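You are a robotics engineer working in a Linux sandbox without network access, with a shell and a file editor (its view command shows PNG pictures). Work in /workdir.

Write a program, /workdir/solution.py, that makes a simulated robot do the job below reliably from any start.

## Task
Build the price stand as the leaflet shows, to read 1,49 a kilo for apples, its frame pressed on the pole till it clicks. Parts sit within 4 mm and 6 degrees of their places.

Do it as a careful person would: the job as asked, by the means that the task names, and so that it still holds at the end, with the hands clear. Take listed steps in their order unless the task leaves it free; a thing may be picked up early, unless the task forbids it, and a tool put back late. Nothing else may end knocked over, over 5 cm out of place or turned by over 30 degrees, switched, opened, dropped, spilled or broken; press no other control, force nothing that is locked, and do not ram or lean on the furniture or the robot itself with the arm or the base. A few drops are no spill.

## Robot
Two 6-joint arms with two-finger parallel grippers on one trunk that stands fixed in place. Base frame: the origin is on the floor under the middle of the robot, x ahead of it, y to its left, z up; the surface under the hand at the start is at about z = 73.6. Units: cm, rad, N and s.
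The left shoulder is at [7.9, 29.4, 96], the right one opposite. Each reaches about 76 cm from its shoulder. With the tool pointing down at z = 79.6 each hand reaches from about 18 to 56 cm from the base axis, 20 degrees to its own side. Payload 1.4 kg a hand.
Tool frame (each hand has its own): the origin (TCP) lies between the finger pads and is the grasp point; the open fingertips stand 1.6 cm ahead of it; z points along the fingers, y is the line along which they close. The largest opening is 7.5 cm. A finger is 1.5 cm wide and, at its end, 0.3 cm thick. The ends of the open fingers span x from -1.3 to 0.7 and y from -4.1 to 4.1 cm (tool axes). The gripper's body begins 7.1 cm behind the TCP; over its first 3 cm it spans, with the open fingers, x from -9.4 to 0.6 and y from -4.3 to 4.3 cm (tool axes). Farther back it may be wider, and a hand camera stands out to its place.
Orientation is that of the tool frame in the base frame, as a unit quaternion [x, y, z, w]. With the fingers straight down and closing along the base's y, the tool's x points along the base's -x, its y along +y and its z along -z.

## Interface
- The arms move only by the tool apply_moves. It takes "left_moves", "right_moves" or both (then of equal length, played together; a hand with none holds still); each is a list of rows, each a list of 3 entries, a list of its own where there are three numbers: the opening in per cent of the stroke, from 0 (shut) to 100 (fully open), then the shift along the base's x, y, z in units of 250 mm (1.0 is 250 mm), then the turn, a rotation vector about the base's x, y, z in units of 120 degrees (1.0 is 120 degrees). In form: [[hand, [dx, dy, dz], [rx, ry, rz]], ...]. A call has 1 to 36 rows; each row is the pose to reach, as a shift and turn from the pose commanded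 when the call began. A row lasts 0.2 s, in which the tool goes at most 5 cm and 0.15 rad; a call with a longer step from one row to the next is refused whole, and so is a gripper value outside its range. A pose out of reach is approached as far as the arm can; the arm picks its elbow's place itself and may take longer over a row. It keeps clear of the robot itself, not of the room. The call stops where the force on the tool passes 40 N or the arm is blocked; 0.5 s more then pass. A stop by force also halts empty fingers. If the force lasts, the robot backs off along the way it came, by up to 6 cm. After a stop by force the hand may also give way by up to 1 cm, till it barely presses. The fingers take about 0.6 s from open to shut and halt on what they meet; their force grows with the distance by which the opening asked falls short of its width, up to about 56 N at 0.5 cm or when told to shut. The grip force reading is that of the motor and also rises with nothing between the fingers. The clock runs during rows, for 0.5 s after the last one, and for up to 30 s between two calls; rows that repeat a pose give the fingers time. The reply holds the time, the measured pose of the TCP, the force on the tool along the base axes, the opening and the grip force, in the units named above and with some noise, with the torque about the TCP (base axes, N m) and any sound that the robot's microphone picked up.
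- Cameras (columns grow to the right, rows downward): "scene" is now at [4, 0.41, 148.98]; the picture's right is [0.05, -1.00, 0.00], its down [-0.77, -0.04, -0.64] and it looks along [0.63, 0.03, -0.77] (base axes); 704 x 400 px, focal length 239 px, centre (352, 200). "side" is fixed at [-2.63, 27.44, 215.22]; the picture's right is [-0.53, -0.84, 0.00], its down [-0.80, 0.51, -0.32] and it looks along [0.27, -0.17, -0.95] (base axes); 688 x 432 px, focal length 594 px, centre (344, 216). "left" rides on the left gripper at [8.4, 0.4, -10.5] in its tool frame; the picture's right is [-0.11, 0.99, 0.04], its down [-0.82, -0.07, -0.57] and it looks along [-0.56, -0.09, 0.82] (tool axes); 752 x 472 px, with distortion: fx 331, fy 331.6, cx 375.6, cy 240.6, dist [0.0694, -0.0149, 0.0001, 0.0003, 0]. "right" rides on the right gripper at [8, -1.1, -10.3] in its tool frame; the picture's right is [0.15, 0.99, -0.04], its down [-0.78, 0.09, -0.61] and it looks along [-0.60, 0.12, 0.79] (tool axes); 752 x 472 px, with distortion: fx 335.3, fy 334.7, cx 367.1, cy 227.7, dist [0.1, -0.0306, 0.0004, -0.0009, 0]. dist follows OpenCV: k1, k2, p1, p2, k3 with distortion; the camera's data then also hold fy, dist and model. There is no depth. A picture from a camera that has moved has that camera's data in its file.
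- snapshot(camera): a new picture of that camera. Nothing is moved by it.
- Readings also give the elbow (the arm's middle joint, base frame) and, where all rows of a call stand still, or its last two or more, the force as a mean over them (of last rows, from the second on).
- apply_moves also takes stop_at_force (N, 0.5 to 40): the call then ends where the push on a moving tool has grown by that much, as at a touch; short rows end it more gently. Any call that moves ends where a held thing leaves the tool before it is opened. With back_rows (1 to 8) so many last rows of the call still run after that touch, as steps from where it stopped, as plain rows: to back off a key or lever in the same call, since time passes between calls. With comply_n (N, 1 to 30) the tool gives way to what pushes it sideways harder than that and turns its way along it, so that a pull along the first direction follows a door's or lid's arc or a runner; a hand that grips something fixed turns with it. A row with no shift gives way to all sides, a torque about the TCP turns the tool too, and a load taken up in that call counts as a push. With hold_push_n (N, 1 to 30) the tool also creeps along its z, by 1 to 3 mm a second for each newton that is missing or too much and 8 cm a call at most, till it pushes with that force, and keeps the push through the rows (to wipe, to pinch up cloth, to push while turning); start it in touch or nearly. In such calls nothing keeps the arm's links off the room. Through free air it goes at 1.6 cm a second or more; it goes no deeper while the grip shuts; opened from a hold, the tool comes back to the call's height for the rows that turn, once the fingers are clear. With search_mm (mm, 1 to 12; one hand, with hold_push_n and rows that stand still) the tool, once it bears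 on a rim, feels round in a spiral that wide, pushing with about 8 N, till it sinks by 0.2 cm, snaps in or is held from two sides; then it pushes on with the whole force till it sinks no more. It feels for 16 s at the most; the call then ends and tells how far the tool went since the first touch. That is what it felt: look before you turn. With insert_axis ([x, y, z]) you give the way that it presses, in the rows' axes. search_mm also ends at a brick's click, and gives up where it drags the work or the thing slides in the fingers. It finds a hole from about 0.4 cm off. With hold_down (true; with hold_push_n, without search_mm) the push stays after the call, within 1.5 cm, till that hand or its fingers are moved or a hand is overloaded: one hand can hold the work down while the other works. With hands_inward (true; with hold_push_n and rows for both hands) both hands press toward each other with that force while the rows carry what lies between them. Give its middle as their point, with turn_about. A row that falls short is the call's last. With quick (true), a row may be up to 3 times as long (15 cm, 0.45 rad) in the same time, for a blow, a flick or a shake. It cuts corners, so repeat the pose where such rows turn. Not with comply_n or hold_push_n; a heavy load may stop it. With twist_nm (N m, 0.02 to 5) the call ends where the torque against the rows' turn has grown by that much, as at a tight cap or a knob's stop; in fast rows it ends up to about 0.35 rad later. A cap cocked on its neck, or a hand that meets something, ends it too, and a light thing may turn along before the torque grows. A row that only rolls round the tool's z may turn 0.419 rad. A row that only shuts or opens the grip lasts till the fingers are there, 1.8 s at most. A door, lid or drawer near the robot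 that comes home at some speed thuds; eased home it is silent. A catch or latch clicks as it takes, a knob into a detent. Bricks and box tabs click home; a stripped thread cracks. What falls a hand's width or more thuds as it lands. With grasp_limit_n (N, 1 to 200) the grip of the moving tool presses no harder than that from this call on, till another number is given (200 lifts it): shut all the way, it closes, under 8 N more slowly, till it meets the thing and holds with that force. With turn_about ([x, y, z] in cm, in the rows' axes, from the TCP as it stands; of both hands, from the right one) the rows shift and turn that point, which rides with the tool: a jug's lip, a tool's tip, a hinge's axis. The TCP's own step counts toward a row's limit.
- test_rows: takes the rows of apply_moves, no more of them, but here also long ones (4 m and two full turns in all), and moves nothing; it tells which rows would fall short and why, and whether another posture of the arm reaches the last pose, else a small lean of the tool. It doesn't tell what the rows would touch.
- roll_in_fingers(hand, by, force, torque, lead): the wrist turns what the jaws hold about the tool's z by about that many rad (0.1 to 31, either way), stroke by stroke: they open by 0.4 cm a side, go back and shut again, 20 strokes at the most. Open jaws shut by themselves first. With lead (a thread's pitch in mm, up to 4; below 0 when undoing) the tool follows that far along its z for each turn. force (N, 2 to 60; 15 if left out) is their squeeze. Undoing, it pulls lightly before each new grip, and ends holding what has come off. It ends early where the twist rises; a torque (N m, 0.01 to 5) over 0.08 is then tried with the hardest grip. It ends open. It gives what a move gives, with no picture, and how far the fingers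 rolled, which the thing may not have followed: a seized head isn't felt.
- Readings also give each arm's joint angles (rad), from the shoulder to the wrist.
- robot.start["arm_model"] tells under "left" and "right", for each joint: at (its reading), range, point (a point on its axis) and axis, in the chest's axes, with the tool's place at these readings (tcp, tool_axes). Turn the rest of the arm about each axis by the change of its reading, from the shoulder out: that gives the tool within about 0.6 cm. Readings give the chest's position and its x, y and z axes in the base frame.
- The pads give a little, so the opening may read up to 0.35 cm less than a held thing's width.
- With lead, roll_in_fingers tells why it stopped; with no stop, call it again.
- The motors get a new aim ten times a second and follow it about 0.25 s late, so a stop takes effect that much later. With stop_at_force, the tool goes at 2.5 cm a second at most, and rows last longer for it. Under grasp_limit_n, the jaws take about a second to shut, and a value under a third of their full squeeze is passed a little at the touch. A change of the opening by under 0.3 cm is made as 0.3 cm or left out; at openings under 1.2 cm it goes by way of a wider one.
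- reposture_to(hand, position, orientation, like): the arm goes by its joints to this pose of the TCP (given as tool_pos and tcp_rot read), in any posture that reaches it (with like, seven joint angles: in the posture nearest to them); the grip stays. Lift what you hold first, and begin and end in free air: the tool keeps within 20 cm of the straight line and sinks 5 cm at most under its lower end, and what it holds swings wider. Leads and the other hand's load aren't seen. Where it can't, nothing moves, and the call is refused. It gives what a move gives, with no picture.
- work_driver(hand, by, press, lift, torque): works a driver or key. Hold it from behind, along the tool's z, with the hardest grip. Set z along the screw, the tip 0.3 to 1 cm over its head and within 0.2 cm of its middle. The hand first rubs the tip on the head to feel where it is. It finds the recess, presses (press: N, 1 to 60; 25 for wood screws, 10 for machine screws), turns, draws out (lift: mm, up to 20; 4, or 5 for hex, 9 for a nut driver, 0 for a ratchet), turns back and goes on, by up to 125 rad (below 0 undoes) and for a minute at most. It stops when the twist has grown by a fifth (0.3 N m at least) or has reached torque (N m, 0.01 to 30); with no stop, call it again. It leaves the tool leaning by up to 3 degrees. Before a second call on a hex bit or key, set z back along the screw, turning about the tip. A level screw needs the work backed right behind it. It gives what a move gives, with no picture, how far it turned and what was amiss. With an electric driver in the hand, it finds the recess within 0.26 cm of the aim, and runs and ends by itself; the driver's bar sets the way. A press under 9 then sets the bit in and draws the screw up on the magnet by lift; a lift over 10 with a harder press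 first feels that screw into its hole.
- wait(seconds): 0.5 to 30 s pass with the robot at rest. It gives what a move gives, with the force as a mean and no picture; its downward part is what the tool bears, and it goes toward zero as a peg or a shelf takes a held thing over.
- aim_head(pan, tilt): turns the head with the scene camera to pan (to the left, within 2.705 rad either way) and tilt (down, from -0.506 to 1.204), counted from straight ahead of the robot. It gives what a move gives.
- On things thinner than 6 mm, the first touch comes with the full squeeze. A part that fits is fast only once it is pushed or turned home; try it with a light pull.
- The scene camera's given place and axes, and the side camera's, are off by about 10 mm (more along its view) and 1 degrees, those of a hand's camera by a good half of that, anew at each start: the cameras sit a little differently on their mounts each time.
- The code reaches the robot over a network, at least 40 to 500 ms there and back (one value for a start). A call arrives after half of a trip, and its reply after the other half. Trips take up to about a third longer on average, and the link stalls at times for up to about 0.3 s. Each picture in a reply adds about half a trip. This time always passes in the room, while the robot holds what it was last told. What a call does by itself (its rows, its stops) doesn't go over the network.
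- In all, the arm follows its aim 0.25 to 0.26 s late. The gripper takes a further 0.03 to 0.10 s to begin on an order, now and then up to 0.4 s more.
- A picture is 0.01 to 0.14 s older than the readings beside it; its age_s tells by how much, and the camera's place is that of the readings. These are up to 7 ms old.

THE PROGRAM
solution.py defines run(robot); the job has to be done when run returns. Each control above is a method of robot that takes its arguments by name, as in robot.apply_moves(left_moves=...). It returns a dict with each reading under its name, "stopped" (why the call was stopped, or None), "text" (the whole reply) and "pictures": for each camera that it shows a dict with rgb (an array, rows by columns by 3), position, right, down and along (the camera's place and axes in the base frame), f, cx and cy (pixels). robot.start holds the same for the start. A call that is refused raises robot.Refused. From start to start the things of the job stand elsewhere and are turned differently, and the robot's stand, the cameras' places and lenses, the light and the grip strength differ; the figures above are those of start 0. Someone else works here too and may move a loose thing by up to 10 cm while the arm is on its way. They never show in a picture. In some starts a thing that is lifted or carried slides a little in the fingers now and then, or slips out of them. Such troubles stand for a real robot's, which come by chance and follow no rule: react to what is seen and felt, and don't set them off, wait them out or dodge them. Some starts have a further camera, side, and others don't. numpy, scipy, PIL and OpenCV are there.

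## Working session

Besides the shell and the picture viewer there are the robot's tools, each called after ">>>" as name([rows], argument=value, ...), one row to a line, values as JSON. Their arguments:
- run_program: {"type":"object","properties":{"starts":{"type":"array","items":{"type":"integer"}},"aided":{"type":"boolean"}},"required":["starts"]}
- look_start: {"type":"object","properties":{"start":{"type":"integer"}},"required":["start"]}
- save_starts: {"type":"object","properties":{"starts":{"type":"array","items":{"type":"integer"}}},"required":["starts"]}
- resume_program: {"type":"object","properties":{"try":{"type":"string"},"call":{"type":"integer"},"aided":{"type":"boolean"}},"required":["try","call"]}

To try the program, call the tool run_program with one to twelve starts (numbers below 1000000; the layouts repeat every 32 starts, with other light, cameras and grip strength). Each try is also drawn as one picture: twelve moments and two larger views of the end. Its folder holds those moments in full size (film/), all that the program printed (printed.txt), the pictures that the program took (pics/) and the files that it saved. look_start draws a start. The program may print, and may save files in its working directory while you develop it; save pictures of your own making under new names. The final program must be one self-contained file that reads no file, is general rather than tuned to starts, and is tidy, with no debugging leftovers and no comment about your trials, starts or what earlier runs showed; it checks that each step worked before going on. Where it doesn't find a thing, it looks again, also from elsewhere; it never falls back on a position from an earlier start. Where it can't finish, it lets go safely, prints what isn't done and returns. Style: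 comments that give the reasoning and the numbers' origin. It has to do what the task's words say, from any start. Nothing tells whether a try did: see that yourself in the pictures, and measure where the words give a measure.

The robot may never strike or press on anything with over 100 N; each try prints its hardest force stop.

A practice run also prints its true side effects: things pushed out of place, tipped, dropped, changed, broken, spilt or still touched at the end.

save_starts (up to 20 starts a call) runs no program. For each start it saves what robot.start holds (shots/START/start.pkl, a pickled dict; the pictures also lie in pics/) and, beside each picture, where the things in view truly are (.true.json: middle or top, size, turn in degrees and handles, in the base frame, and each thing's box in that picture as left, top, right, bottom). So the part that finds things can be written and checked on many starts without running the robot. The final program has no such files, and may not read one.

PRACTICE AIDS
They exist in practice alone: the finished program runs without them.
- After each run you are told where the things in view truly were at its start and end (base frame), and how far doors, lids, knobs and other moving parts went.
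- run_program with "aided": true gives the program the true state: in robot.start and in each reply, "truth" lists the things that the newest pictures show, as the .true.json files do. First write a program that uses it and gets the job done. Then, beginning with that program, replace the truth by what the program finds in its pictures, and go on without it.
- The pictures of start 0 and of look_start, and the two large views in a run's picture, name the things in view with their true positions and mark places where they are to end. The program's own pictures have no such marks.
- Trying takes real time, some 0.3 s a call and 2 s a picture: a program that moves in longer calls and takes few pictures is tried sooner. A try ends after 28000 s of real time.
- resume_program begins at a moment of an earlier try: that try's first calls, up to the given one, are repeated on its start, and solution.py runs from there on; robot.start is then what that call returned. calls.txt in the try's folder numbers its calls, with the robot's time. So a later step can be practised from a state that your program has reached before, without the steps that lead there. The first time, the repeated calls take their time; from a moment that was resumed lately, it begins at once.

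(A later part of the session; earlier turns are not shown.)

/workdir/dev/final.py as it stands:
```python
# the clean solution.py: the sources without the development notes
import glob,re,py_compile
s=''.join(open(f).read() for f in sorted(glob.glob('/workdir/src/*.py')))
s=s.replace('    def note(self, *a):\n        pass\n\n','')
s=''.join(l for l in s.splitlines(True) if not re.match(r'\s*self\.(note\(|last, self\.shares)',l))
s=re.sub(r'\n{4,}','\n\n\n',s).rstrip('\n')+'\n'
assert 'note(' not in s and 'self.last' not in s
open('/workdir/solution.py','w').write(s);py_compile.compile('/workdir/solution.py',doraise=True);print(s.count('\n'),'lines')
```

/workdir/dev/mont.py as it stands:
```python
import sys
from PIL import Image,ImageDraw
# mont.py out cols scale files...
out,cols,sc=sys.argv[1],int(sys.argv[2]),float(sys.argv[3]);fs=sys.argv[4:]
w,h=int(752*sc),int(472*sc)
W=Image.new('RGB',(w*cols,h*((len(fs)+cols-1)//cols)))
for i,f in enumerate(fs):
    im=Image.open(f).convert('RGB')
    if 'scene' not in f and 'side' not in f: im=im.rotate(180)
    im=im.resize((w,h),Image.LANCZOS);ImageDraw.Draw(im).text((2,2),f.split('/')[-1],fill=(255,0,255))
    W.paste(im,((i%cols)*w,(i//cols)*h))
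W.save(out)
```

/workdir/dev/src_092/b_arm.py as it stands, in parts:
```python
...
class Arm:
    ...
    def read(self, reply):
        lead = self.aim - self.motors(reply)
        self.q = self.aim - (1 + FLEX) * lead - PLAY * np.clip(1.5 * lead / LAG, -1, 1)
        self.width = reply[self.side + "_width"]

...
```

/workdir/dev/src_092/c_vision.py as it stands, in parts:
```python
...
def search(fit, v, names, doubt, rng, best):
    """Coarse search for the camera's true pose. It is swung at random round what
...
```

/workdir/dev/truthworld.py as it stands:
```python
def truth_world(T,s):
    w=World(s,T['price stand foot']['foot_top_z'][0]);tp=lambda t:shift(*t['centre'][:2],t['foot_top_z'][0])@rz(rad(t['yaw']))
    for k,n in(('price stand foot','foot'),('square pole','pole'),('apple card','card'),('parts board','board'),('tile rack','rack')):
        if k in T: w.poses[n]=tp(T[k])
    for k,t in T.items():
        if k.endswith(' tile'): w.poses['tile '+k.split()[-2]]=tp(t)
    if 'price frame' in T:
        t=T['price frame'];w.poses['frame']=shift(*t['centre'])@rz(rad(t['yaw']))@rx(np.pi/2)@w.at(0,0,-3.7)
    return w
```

```bash
cd /workdir; grep "Trouble\|Check\|Not done\|CRASH" runs/096_*/log.txt | cut -c1-170; python3 - <<'EOF'
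import glob,re
for f in sorted(glob.glob('/workdir/runs/096*/log.txt')):
    L=open(f).read().split('\n');cur=None
    for i,l in enumerate(L):
        if l.startswith('====='): cur=l[6:];tr=[]
        if l.startswith('try'): tr.append(l)
        if l.startswith('height') and cur and cur.startswith('tile'):
            g=[x for x in L[i-6:i] if ' grip ' in x]
            if len(g)==2:
                w=[float(x.split(' w')[-1]) for x in g]
                if w[0]>3: print(f.split('/')[-2],cur,w,re.search(r'miss (\[.*?\])',g[1])[1],re.search(r'F (\[.*?\])',g[1])[1],l,tr)
EOF
```

```text
runs/096_start1100/log.txt:Trouble with the frame: the frame had to be pushed into reach
runs/096_start1132/log.txt:Trouble with the frame: the frame had to be pushed into reach
096_start1132 tile kilo [3.98, 4.49] [0.19 0.01 0.04] [0.0, -1.4, 0.3] height 0.0 ['try 2 [-0.06  0.09 -1.65]']
096_start870 tile four [4.14, 4.63] [-0.  0. -0.] [-0.2, -0.9, -0.1] height 0.07 ['try 2 [ 0.04  0.09 -1.47]']
096_start894 tile kilo [4.07, 4.55] [0.09 0.07 0.03] [0.3, 0.1, 0.9] height 0.01 ['try 2 [-0.06  0.09 -1.65]']
096_start902 tile four [4.14, 4.64] [-0.01 -0.03  0.01] [0.5, -0.7, 0.2] height 0.05 ['try 2 [ 0.02 -0.   -1.69]']
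```

```bash
cd /workdir && python3 dev/final.py && cp solution.py dev/solution_097.py && cp -r src dev/src_097 && grep -n "open(\|pickle\|truth\|imwrite\|note(" solution.py; sed -n 1,32p solution.py
```

```text
2512 lines
"""Builds the price stand: foot, pole, frame, the tiles "1," "4" "9" "per kilo", apple card.

The arms are soft and their readings some millimetres off, while the fits have half
a millimetre of play. So nothing is done by the readings alone:
- Things are found by colour. Then box models of them are fitted to the edges in
  the pictures, together with the cameras' true places.
- Grasps, changes of hands and the place to build at are chosen by cost from many
  candidates, with a model of both arms and of the room that the things leave.
- A part is aimed by sight, with the idle hand looking on, and finds its opening by
  touch. The frame is pressed till the click is heard.
- Each step is checked in a picture. After a trouble the arms stand back, the things
  are found anew and the step is tried again.
"""
import collections
import contextlib
import functools
import itertools
import operator

import cv2
import numpy as np
from scipy.spatial import ConvexHull
from scipy.spatial.transform import Rotation

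# ------------------------------------------------------------------ geometry
# Lengths are in cm, angles in rad, and a pose is a 4 x 4 matrix. Most helpers
# take whole stacks of them, since the planners try many at once.

rad = np.radians
norm = np.linalg.norm
UP = np.array([0.0, 0.0, 1.0])
FIRST = operator.itemgetter(0)
```

>>> run_program(starts=[868,869,871,872,873,874,877,878,958,1164,939,934])

```text
start 868: the program ran to its end; ended at 719 s after 310 calls; force stops 0; side effects: none; picture: runs/097_start868/film.png
truly, at the start (base frame, cm): price stand foot middle [53.0, 1.5, 76.1], turned 47.0 degrees; square pole middle [54.1, 24.1, 79.6], turned 15.0 degrees; figure one tile middle [42.4, -28.5, 78.3], turned -82.0 degrees; figure four tile middle [49.8, -27.5, 78.3], turned -82.0 degrees; figure nine tile middle [40.6, -15.0, 78.3], turned -82.0 degrees; kilo tile middle [47.8, -14.0, 78.3], turned -82.0 degrees; apple card middle [57.1, 36.0, 81.4], turned -81.0 degrees; price frame middle [43.4, 19.5, 76.2], turned 9.0 degrees; parts board middle [53.4, 32.5, 76.2], turned -81.0 degrees; figure seven tile middle [41.5, -21.8, 78.3], turned -82.0 degrees; tile rack middle [45.1, -21.3, 75.9], turned -82.0 degrees; figure six tile middle [48.7, -20.8, 78.3], turned -82.0 degrees
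truly, at the end (base frame, cm): price stand foot middle [32.7, -2.7, 76.1], turned 24.0 degrees; square pole middle [32.8, -2.7, 79.4], turned -65.0 degrees; figure one tile middle [29.7, 3.0, 87.4], turned -66.0 degrees; figure four tile middle [31.4, -0.9, 87.4], turned -66.0 degrees; figure nine tile middle [33.2, -4.9, 87.4], turned -66.0 degrees; kilo tile middle [35.0, -8.8, 87.4], turned -66.0 degrees; apple card middle [33.0, -2.6, 90.6], turned -66.0 degrees; price frame middle [32.8, -2.7, 85.5], turned -66.0 degrees; parts board middle [53.4, 32.5, 76.2], turned -81.0 degrees; figure seven tile middle [41.7, -21.7, 78.3], turned -83.0 degrees
The price stand is built.

start 869: the program ran to its end; ended at 729 s after 287 calls; force stops 0; side effects: none; picture: runs/097_start869/film.png
truly, at the start (base frame, cm): price stand foot middle [33.0, -2.8, 74.9], turned -1.0 degrees; square pole middle [54.5, 3.4, 78.6], turned -83.0 degrees; figure one tile middle [40.8, -24.6, 77.2], turned -111.0 degrees; figure four tile middle [48.2, -27.4, 77.2], turned -111.0 degrees; figure nine tile middle [45.9, -11.2, 77.2], turned -111.0 degrees; kilo tile middle [53.3, -14.0, 77.2], turned -111.0 degrees; apple card middle [57.3, 18.0, 80.6], turned -83.0 degrees; price frame middle [35.3, 24.3, 74.4], turned 96.0 degrees; figure seven tile middle [43.3, -17.9, 77.2], turned -111.0 degrees; figure six tile middle [50.8, -20.7, 77.2], turned -111.0 degrees; tile rack middle [47.2, -19.3, 74.7], turned -111.0 degrees; parts board middle [53.2, 14.6, 75.0], turned -83.0 degrees
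truly, at the end (base frame, cm): price stand foot middle [33.0, -2.8, 74.9], turned -1.0 degrees; square pole middle [33.0, -2.8, 78.4], turned 179.0 degrees; figure one tile middle [32.7, 4.0, 86.8], turned -91.0 degrees; figure four tile middle [32.6, -0.5, 86.8], turned -91.0 degrees; figure nine tile middle [32.5, -5.0, 86.8], turned -91.0 degrees; kilo tile middle [32.3, -9.6, 86.8], turned -91.0 degrees; apple card middle [33.4, -2.9, 90.1], turned -91.0 degrees; price frame middle [33.0, -2.8, 84.8], turned -91.0 degrees
The price stand is built.

start 871: the program ran to its end; ended at 788 s after 321 calls; force stops 0; side effects: none; picture: runs/097_start871/film.png
truly, at the start (base frame, cm): price stand foot middle [56.3, -3.2, 74.9], turned 160.0 degrees; square pole middle [45.7, 19.9, 78.3], turned -124.0 degrees; figure one tile middle [50.1, -32.7, 77.0], turned -84.0 degrees; figure four tile middle [57.5, -31.7, 77.0], turned -83.0 degrees; figure nine tile middle [48.5, -19.2, 77.0], turned -83.0 degrees; kilo tile middle [55.7, -18.3, 77.0], turned -83.0 degrees; apple card middle [55.4, 30.2, 80.2], turned -116.0 degrees; price frame middle [39.4, -4.4, 74.4], turned 82.0 degrees; parts board middle [50.4, 29.5, 74.9], turned -116.0 degrees; figure seven tile middle [49.4, -25.9, 77.0], turned -83.0 degrees; tile rack middle [53.0, -25.5, 74.7], turned -83.0 degrees; figure six tile middle [56.6, -25.0, 77.0], turned -83.0 degrees
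truly, at the end (base frame, cm): price stand foot middle [27.9, -3.1, 74.9], turned -105.0 degrees; square pole middle [27.9, -3.0, 78.2], turned 165.0 degrees; figure one tile middle [29.0, 3.3, 86.1], turned -104.0 degrees; figure four tile middle [28.0, -0.9, 86.1], turned -104.0 degrees; figure nine tile middle [26.9, -5.1, 86.1], turned -104.0 degrees; kilo tile middle [25.8, -9.3, 86.1], turned -104.0 degrees; apple card middle [28.3, -3.2, 89.3], turned -105.0 degrees; price frame middle [27.9, -3.0, 84.2], turned -105.0 degrees; figure seven tile middle [49.4, -25.9, 77.0], turned -83.0 degrees; parts board middle [50.4, 29.5, 74.9], turned -116.0 degrees
The price stand is built.

start 872: the program ran to its end; ended at 872 s after 309 calls; force stops 0; side effects: none; picture: runs/097_start872/film.png
truly, at the start (base frame, cm): price stand foot middle [48.5, -1.5, 76.2], turned -6.0 degrees; square pole middle [45.2, 15.5, 79.6], turned -23.0 degrees; figure one tile middle [38.8, -25.9, 78.4], turned -126.0 degrees; figure four tile middle [44.6, -30.1, 78.4], turned -126.0 degrees; figure nine tile middle [46.5, -15.1, 78.4], turned -126.0 degrees; kilo tile middle [52.4, -19.2, 78.4], turned -126.0 degrees; apple card middle [53.1, 26.9, 81.4], turned -107.0 degrees; price frame middle [37.9, 24.5, 76.4], turned 157.0 degrees; figure seven tile middle [42.7, -20.5, 78.4], turned -126.0 degrees; figure six tile middle [48.5, -24.6, 78.4], turned -126.0 degrees; tile rack middle [45.6, -22.6, 76.0], turned -126.0 degrees; parts board middle [48.3, 25.4, 76.3], turned -107.0 degrees
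truly, at the end (base frame, cm): price stand foot middle [31.6, 0.0, 76.2], turned 96.0 degrees; square pole middle [31.6, 0.0, 79.5], turned -85.0 degrees; figure one tile middle [30.5, 6.2, 87.2], turned -85.0 degrees; figure four tile middle [30.9, 2.1, 87.2], turned -85.0 degrees; figure nine tile middle [31.4, -2.2, 87.2], turned -85.0 degrees; kilo tile middle [31.8, -6.4, 87.2], turned -85.0 degrees; apple card middle [32.0, -0.1, 90.3], turned -85.0 degrees; price frame middle [31.6, 0.0, 85.4], turned -85.0 degrees; figure six tile middle [48.4, -24.6, 78.4], turned -125.0 degrees; figure seven tile middle [42.6, -20.4, 78.4], turned -125.0 degrees
The price stand is built.

start 873: the program ran to its end; ended at 716 s after 303 calls; force stops 0; side effects: none; picture: runs/097_start873/film.png
truly, at the start (base frame, cm): price stand foot middle [34.2, -5.5, 75.6], turned 93.0 degrees; square pole middle [47.0, 8.9, 79.3], turned 15.0 degrees; figure one tile middle [37.5, -37.9, 77.9], turned -69.0 degrees; figure four tile middle [44.7, -35.2, 77.9], turned -69.0 degrees; figure nine tile middle [32.5, -24.5, 77.9], turned -69.0 degrees; kilo tile middle [39.7, -21.8, 77.9], turned -69.0 degrees; apple card middle [48.4, 23.7, 81.2], turned -78.0 degrees; price frame middle [35.2, 20.2, 75.8], turned -32.0 degrees; figure seven tile middle [35.0, -31.2, 77.9], turned -69.0 degrees; figure six tile middle [42.2, -28.5, 77.9], turned -69.0 degrees; tile rack middle [38.6, -29.8, 75.4], turned -69.0 degrees; parts board middle [44.7, 19.9, 75.7], turned -78.0 degrees; leaflet middle [68.4, -5.6, 87.3], turned -91.0 degrees
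truly, at the end (base frame, cm): price stand foot middle [30.4, -4.0, 75.6], turned 134.0 degrees; square pole middle [30.4, -4.0, 79.1], turned -46.0 degrees; figure one tile middle [25.3, 0.5, 87.5], turned -46.0 degrees; figure four tile middle [28.4, -2.7, 87.5], turned -46.0 degrees; figure nine tile middle [31.6, -5.9, 87.5], turned -46.0 degrees; kilo tile middle [34.8, -9.2, 87.5], turned -46.0 degrees; apple card middle [30.6, -3.9, 90.8], turned -46.0 degrees; price frame middle [30.4, -4.0, 85.5], turned -46.0 degrees; figure seven tile middle [35.0, -31.2, 77.9], turned -70.0 degrees; figure six tile middle [42.3, -28.5, 77.9], turned -70.0 degrees; tile rack middle [38.7, -29.8, 75.4], turned -70.0 degrees
The price stand is built.

start 874: the program ran to its end; ended at 792 s after 349 calls; force stops 0; side effects: none; picture: runs/097_start874/film.png
truly, at the start (base frame, cm): price stand foot middle [58.2, 8.3, 76.2], turned 134.0 degrees; square pole middle [47.2, 24.1, 80.1], turned -110.0 degrees; figure one tile middle [43.9, -26.1, 78.6], turned -79.0 degrees; figure four tile middle [51.8, -24.6, 78.6], turned -79.0 degrees; figure nine tile middle [41.1, -11.5, 78.6], turned -79.0 degrees; kilo tile middle [49.3, -9.9, 78.6], turned -79.0 degrees; apple card middle [55.3, 37.4, 82.1], turned -104.0 degrees; price frame middle [34.9, 24.9, 75.7], turned -108.0 degrees; parts board middle [50.0, 35.5, 76.3], turned -104.0 degrees; figure seven tile middle [42.5, -18.8, 78.6], turned -79.0 degrees; tile rack middle [46.5, -18.0, 76.0], turned -79.0 degrees; figure six tile middle [50.7, -17.2, 78.6], turned -79.0 degrees
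truly, at the end (base frame, cm): price stand foot middle [31.6, 3.1, 76.2], turned 75.0 degrees; square pole middle [31.6, 3.1, 79.9], turned -105.0 degrees; figure one tile middle [32.9, 10.1, 88.6], turned -105.0 degrees; figure four tile middle [31.7, 5.6, 88.6], turned -105.0 degrees; figure nine tile middle [30.5, 1.0, 88.6], turned -105.0 degrees; kilo tile middle [29.2, -3.6, 88.6], turned -105.0 degrees; apple card middle [31.9, 3.0, 92.1], turned -105.0 degrees; price frame middle [31.6, 3.1, 86.5], turned -105.0 degrees; parts board middle [50.1, 35.5, 76.3], turned -104.0 degrees
The price stand is built.

start 877: the program ran to its end; ended at 807 s after 326 calls; force stops 0; side effects: none; picture: runs/097_start877/film.png
truly, at the start (base frame, cm): price stand foot middle [52.5, -2.8, 75.9], turned 2.0 degrees; square pole middle [46.6, 19.5, 79.7], turned 174.0 degrees; figure one tile middle [43.1, -31.7, 78.3], turned -88.0 degrees; figure four tile middle [51.0, -31.3, 78.3], turned -88.0 degrees; figure nine tile middle [42.2, -16.9, 78.3], turned -88.0 degrees; kilo tile middle [50.7, -16.6, 78.3], turned -88.0 degrees; apple card middle [50.4, 34.4, 81.7], turned -87.0 degrees; price frame middle [35.5, 31.6, 76.1], turned -41.0 degrees; figure seven tile middle [42.5, -24.3, 78.3], turned -88.0 degrees; tile rack middle [46.8, -24.1, 75.7], turned -88.0 degrees; figure six tile middle [51.0, -24.0, 78.3], turned -88.0 degrees; parts board middle [46.0, 31.1, 76.0], turned -87.0 degrees
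truly, at the end (base frame, cm): price stand foot middle [31.1, -0.5, 75.9], turned -25.0 degrees; square pole middle [31.1, -0.5, 79.5], turned 154.0 degrees; figure one tile middle [24.5, 2.1, 88.1], turned -25.0 degrees; figure four tile middle [28.7, 0.1, 88.1], turned -25.0 degrees; figure nine tile middle [33.0, -1.9, 88.1], turned -25.0 degrees; kilo tile middle [37.3, -4.0, 88.1], turned -25.0 degrees; apple card middle [31.3, -0.1, 91.6], turned -25.0 degrees; price frame middle [31.1, -0.5, 86.1], turned -25.0 degrees; figure seven tile middle [42.9, -24.3, 78.3], turned -88.0 degrees; parts board middle [46.0, 31.1, 76.0], turned -87.0 degrees
Trouble with the foot: the right arm was stopped (stopped in row 12 (right hand): the held thing left the tool; the commanded pose is now the measured one)
The price stand is built.

start 878: the program ran to its end; ended at 808 s after 306 calls; force stops 0; side effects: none; picture: runs/097_start878/film.png
truly, at the start (base frame, cm): price stand foot middle [37.5, 8.7, 75.4], turned 4.0 degrees; square pole middle [42.3, 21.1, 79.2], turned 92.0 degrees; figure one tile middle [37.6, -22.8, 77.8], turned -72.0 degrees; figure four tile middle [45.2, -20.3, 77.8], turned -72.0 degrees; figure nine tile middle [32.9, -8.8, 77.8], turned -72.0 degrees; kilo tile middle [40.9, -6.2, 77.8], turned -72.0 degrees; apple card middle [44.3, 36.2, 81.2], turned -82.0 degrees; price frame middle [31.9, 31.1, 75.4], turned 103.0 degrees; figure seven tile middle [35.1, -15.8, 77.8], turned -72.0 degrees; figure six tile middle [43.2, -13.2, 77.8], turned -72.0 degrees; tile rack middle [39.1, -14.5, 75.2], turned -72.0 degrees; parts board middle [40.8, 32.6, 75.5], turned -82.0 degrees; leaflet middle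 [64.6, 17.9, 87.0], turned -91.0 degrees
truly, at the end (base frame, cm): price stand foot middle [27.1, 5.9, 75.4], turned -85.0 degrees; square pole middle [27.1, 5.9, 79.0], turned -174.0 degrees; figure one tile middle [25.7, 12.9, 87.6], turned -83.0 degrees; figure four tile middle [26.3, 8.3, 87.6], turned -83.0 degrees; figure nine tile middle [26.8, 3.6, 87.6], turned -83.0 degrees; kilo tile middle [27.4, -1.1, 87.6], turned -83.0 degrees; apple card middle [27.5, 5.9, 91.1], turned -83.0 degrees; price frame middle [27.1, 5.9, 85.6], turned -83.0 degrees; parts board middle [40.8, 32.6, 75.5], turned -82.0 degrees
The price stand is built.

start 958: the program ran to its end; ended at 840 s after 334 calls; force stops 0; side effects: none; picture: runs/097_start958/film.png
truly, at the start (base frame, cm): price stand foot middle [48.9, 5.4, 76.6], turned -101.0 degrees; square pole middle [57.9, 24.0, 80.4], turned 105.0 degrees; figure one tile middle [45.8, -26.8, 78.9], turned -71.0 degrees; figure four tile middle [53.4, -24.1, 78.9], turned -71.0 degrees; figure nine tile middle [40.9, -12.7, 78.9], turned -71.0 degrees; kilo tile middle [48.8, -9.9, 78.9], turned -71.0 degrees; apple card middle [60.5, 39.3, 82.4], turned -82.0 degrees; price frame middle [46.4, 27.8, 76.7], turned -20.0 degrees; figure seven tile middle [43.4, -19.7, 78.9], turned -71.0 degrees; parts board middle [56.3, 35.6, 76.7], turned -82.0 degrees; tile rack middle [47.2, -18.4, 76.3], turned -71.0 degrees; figure six tile middle [51.2, -17.0, 78.9], turned -71.0 degrees
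truly, at the end (base frame, cm): price stand foot middle [34.0, 1.6, 76.6], turned -95.0 degrees; square pole middle [33.9, 1.6, 80.2], turned -5.0 degrees; figure one tile middle [26.8, 1.7, 88.9], turned -5.0 degrees; figure four tile middle [31.5, 1.3, 88.9], turned -5.0 degrees; figure nine tile middle [36.2, 0.8, 88.9], turned -5.0 degrees; kilo tile middle [41.0, 0.3, 88.9], turned -5.0 degrees; apple card middle [34.0, 2.0, 92.4], turned -5.0 degrees; price frame middle [33.9, 1.6, 86.8], turned -5.0 degrees; figure seven tile middle [43.4, -19.7, 78.9], turned -71.0 degrees; parts board middle [55.3, 36.4, 76.7], turned -98.0 degrees
The price stand is built.

start 1164: the program ran to its end; ended at 943 s after 322 calls; force stops 0; side effects: none; picture: runs/097_start1164/film.png
truly, at the start (base frame, cm): price stand foot middle [45.6, -2.8, 75.2], turned -3.0 degrees; square pole middle [51.3, 16.9, 78.9], turned -84.0 degrees; figure one tile middle [52.9, -36.3, 77.5], turned -79.0 degrees; figure four tile middle [60.9, -34.7, 77.5], turned -79.0 degrees; figure nine tile middle [50.1, -21.9, 77.5], turned -79.0 degrees; kilo tile middle [58.4, -20.3, 77.5], turned -79.0 degrees; apple card middle [56.1, 31.4, 80.9], turned -91.0 degrees; price frame middle [65.5, 22.9, 74.7], turned 92.0 degrees; parts board middle [51.5, 28.4, 75.3], turned -91.0 degrees; figure seven tile middle [51.5, -29.1, 77.5], turned -79.0 degrees; tile rack middle [55.6, -28.3, 75.0], turned -79.0 degrees
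truly, at the end (base frame, cm): price stand foot middle [34.9, -1.3, 75.2], turned 66.0 degrees; square pole middle [34.9, -1.3, 78.7], turned -115.0 degrees; figure one tile middle [28.4, 1.2, 87.3], turned -25.0 degrees; figure four tile middle [32.6, -0.8, 87.3], turned -25.0 degrees; figure nine tile middle [36.8, -2.7, 87.3], turned -25.0 degrees; kilo tile middle [41.0, -4.7, 87.3], turned -25.0 degrees; apple card middle [35.1, -1.0, 90.7], turned -25.0 degrees; price frame middle [34.9, -1.3, 85.3], turned -25.0 degrees; figure seven tile middle [51.3, -29.1, 77.5], turned -79.0 degrees; parts board middle [51.5, 28.4, 75.3], turned -91.0 degrees
Trouble with the frame: the frame had to be pushed into reach
Trouble with the frame: the frame had to be pushed into reach
The price stand is built.

start 939: the program ran to its end; ended at 865 s after 337 calls; force stops 0; side effects: none; picture: runs/097_start939/film.png
truly, at the start (base frame, cm): price stand foot middle [51.1, 1.1, 75.6], turned 175.0 degrees; square pole middle [45.7, 14.6, 79.2], turned -81.0 degrees; figure one tile middle [40.0, -31.7, 77.9], turned -78.0 degrees; figure four tile middle [47.6, -30.1, 77.9], turned -78.0 degrees; figure nine tile middle [44.7, -16.5, 77.9], turned -78.0 degrees; kilo tile middle [38.1, -16.8, 77.9], turned -72.0 degrees; apple card middle [49.9, 28.4, 81.1], turned -89.0 degrees; price frame middle [73.9, 31.8, 75.2], turned 93.0 degrees; figure seven tile middle [38.6, -24.9, 77.9], turned -78.0 degrees; figure six tile middle [46.2, -23.3, 77.9], turned -78.0 degrees; tile rack middle [42.5, -24.0, 75.5], turned -78.0 degrees; parts board middle [45.6, 25.5, 75.7], turned -89.0 degrees; leaflet middle [73.4, -9.3, 87.4], turned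 -88.0 degrees
truly, at the end (base frame, cm): price stand foot middle [31.0, 1.4, 75.6], turned 64.0 degrees; square pole middle [31.0, 1.4, 79.0], turned -25.0 degrees; figure one tile middle [24.8, 3.8, 87.1], turned -25.0 degrees; figure four tile middle [28.7, 1.9, 87.1], turned -25.0 degrees; figure nine tile middle [32.7, 0.0, 87.1], turned -25.0 degrees; kilo tile middle [36.7, -1.9, 87.1], turned -25.0 degrees; apple card middle [31.1, 1.6, 90.4], turned -25.0 degrees; price frame middle [31.0, 1.4, 85.2], turned -25.0 degrees; figure seven tile middle [38.6, -24.9, 77.9], turned -78.0 degrees; parts board middle [45.6, 25.5, 75.7], turned -89.0 degrees
The price stand is built.

start 934: the program ran to its end; ended at 826 s after 330 calls; force stops 0; side effects: none; picture: runs/097_start934/film.png
truly, at the start (base frame, cm): price stand foot middle [57.3, 9.1, 74.8], turned 59.0 degrees; square pole middle [53.9, 24.1, 78.7], turned -1.0 degrees; figure one tile middle [34.9, -20.4, 77.2], turned -106.0 degrees; figure four tile middle [42.7, -22.6, 77.2], turned -106.0 degrees; figure nine tile middle [38.7, -5.6, 77.2], turned -106.0 degrees; kilo tile middle [47.2, -8.0, 77.2], turned -106.0 degrees; apple card middle [58.3, 37.1, 80.7], turned -85.0 degrees; price frame middle [42.3, 10.8, 74.2], turned -68.0 degrees; figure seven tile middle [36.7, -13.0, 77.2], turned -106.0 degrees; tile rack middle [40.9, -14.2, 74.6], turned -106.0 degrees; figure six tile middle [45.1, -15.4, 77.2], turned -106.0 degrees; parts board middle [53.8, 33.5, 74.9], turned -85.0 degrees
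truly, at the end (base frame, cm): price stand foot middle [32.1, 28.6, 74.8], turned 25.0 degrees; square pole middle [32.1, 28.6, 78.5], turned -65.0 degrees; figure one tile middle [28.6, 35.0, 87.4], turned -65.0 degrees; figure four tile middle [30.5, 30.6, 87.4], turned -65.0 degrees; figure nine tile middle [32.6, 26.2, 87.4], turned -65.0 degrees; kilo tile middle [34.7, 21.8, 87.4], turned -65.0 degrees; apple card middle [32.5, 28.8, 90.9], turned -65.0 degrees; price frame middle [32.1, 28.6, 85.3], turned -65.0 degrees
Trouble with the frame: the frame can't be seen where expected
The price stand is built.
```

```bash
cd /workdir && F=$(for d in runs/097_start*; do s=${d##*start}; f=$(ls $d/pics/*.png | sort -V | tail -1); cp $f pics/end_$s.png; echo pics/end_$s.png; done); python3 dev/mont.py pics/m.png 4 0.55 $F; cmp solution.py dev/solution_097.py && echo same; grep aim_head runs/097_start934/calls.txt; ls runs/097_start934/pics/*scene.png; python3 dev/mont.py pics/m2.png 2 1 $(ls runs/097_start934/pics/*scene.png | tail -2)
```

```text
same
5 13.4 s aim_head
97 258.8 s aim_head
runs/097_start934/pics/000_scene.png
runs/097_start934/pics/007_scene.png
runs/097_start934/pics/120_scene.png
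```

View /workdir/pics/m.png

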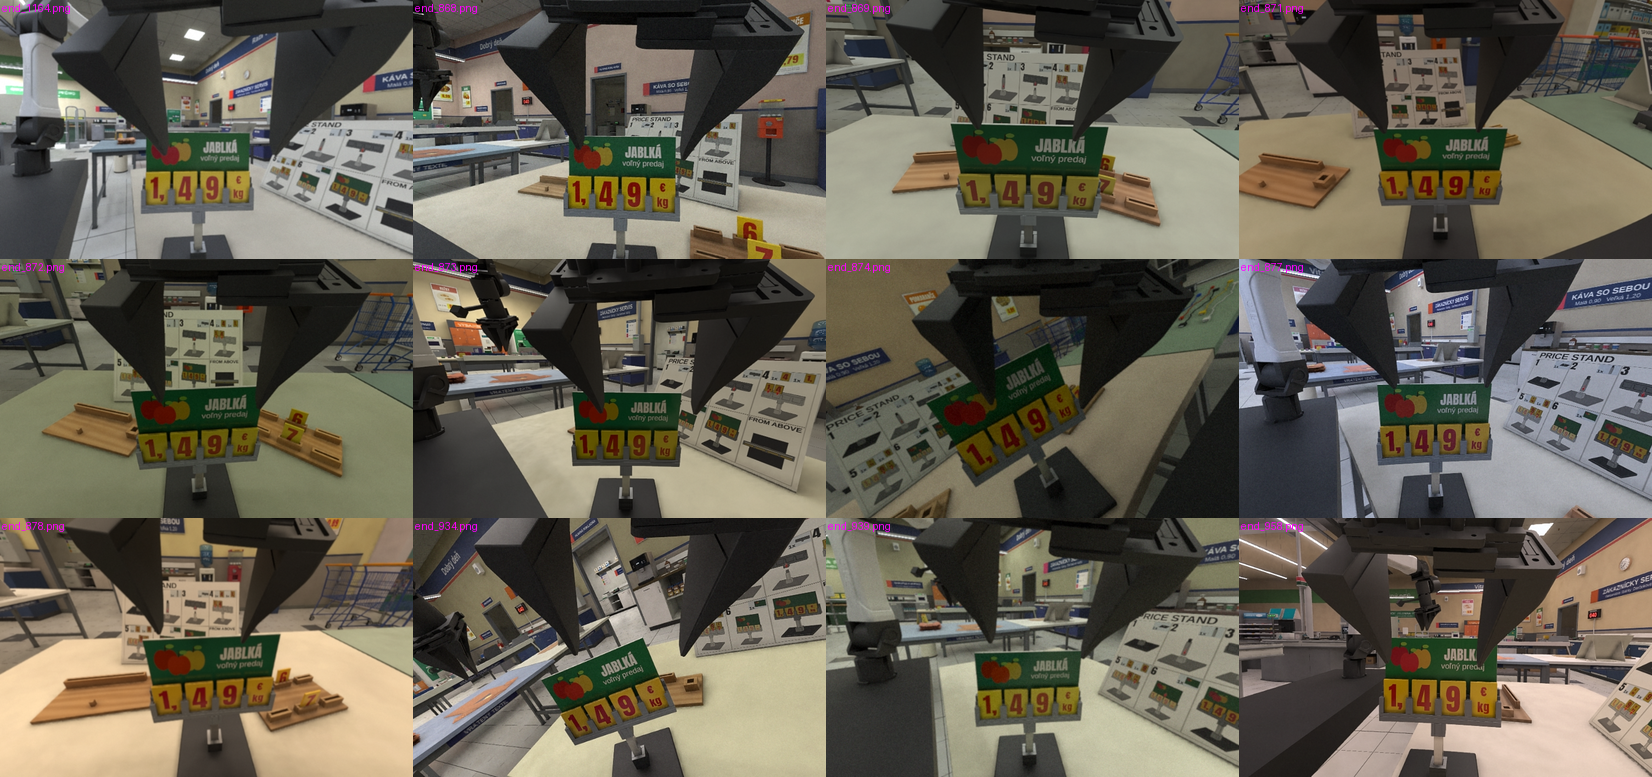

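View /workdir/pics/m2.png

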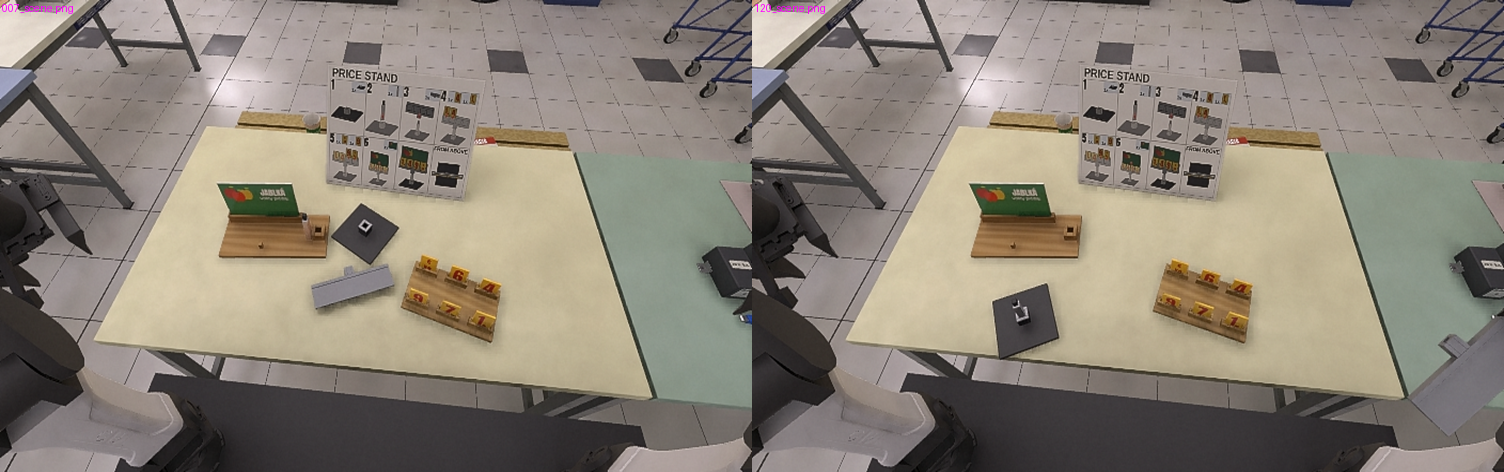

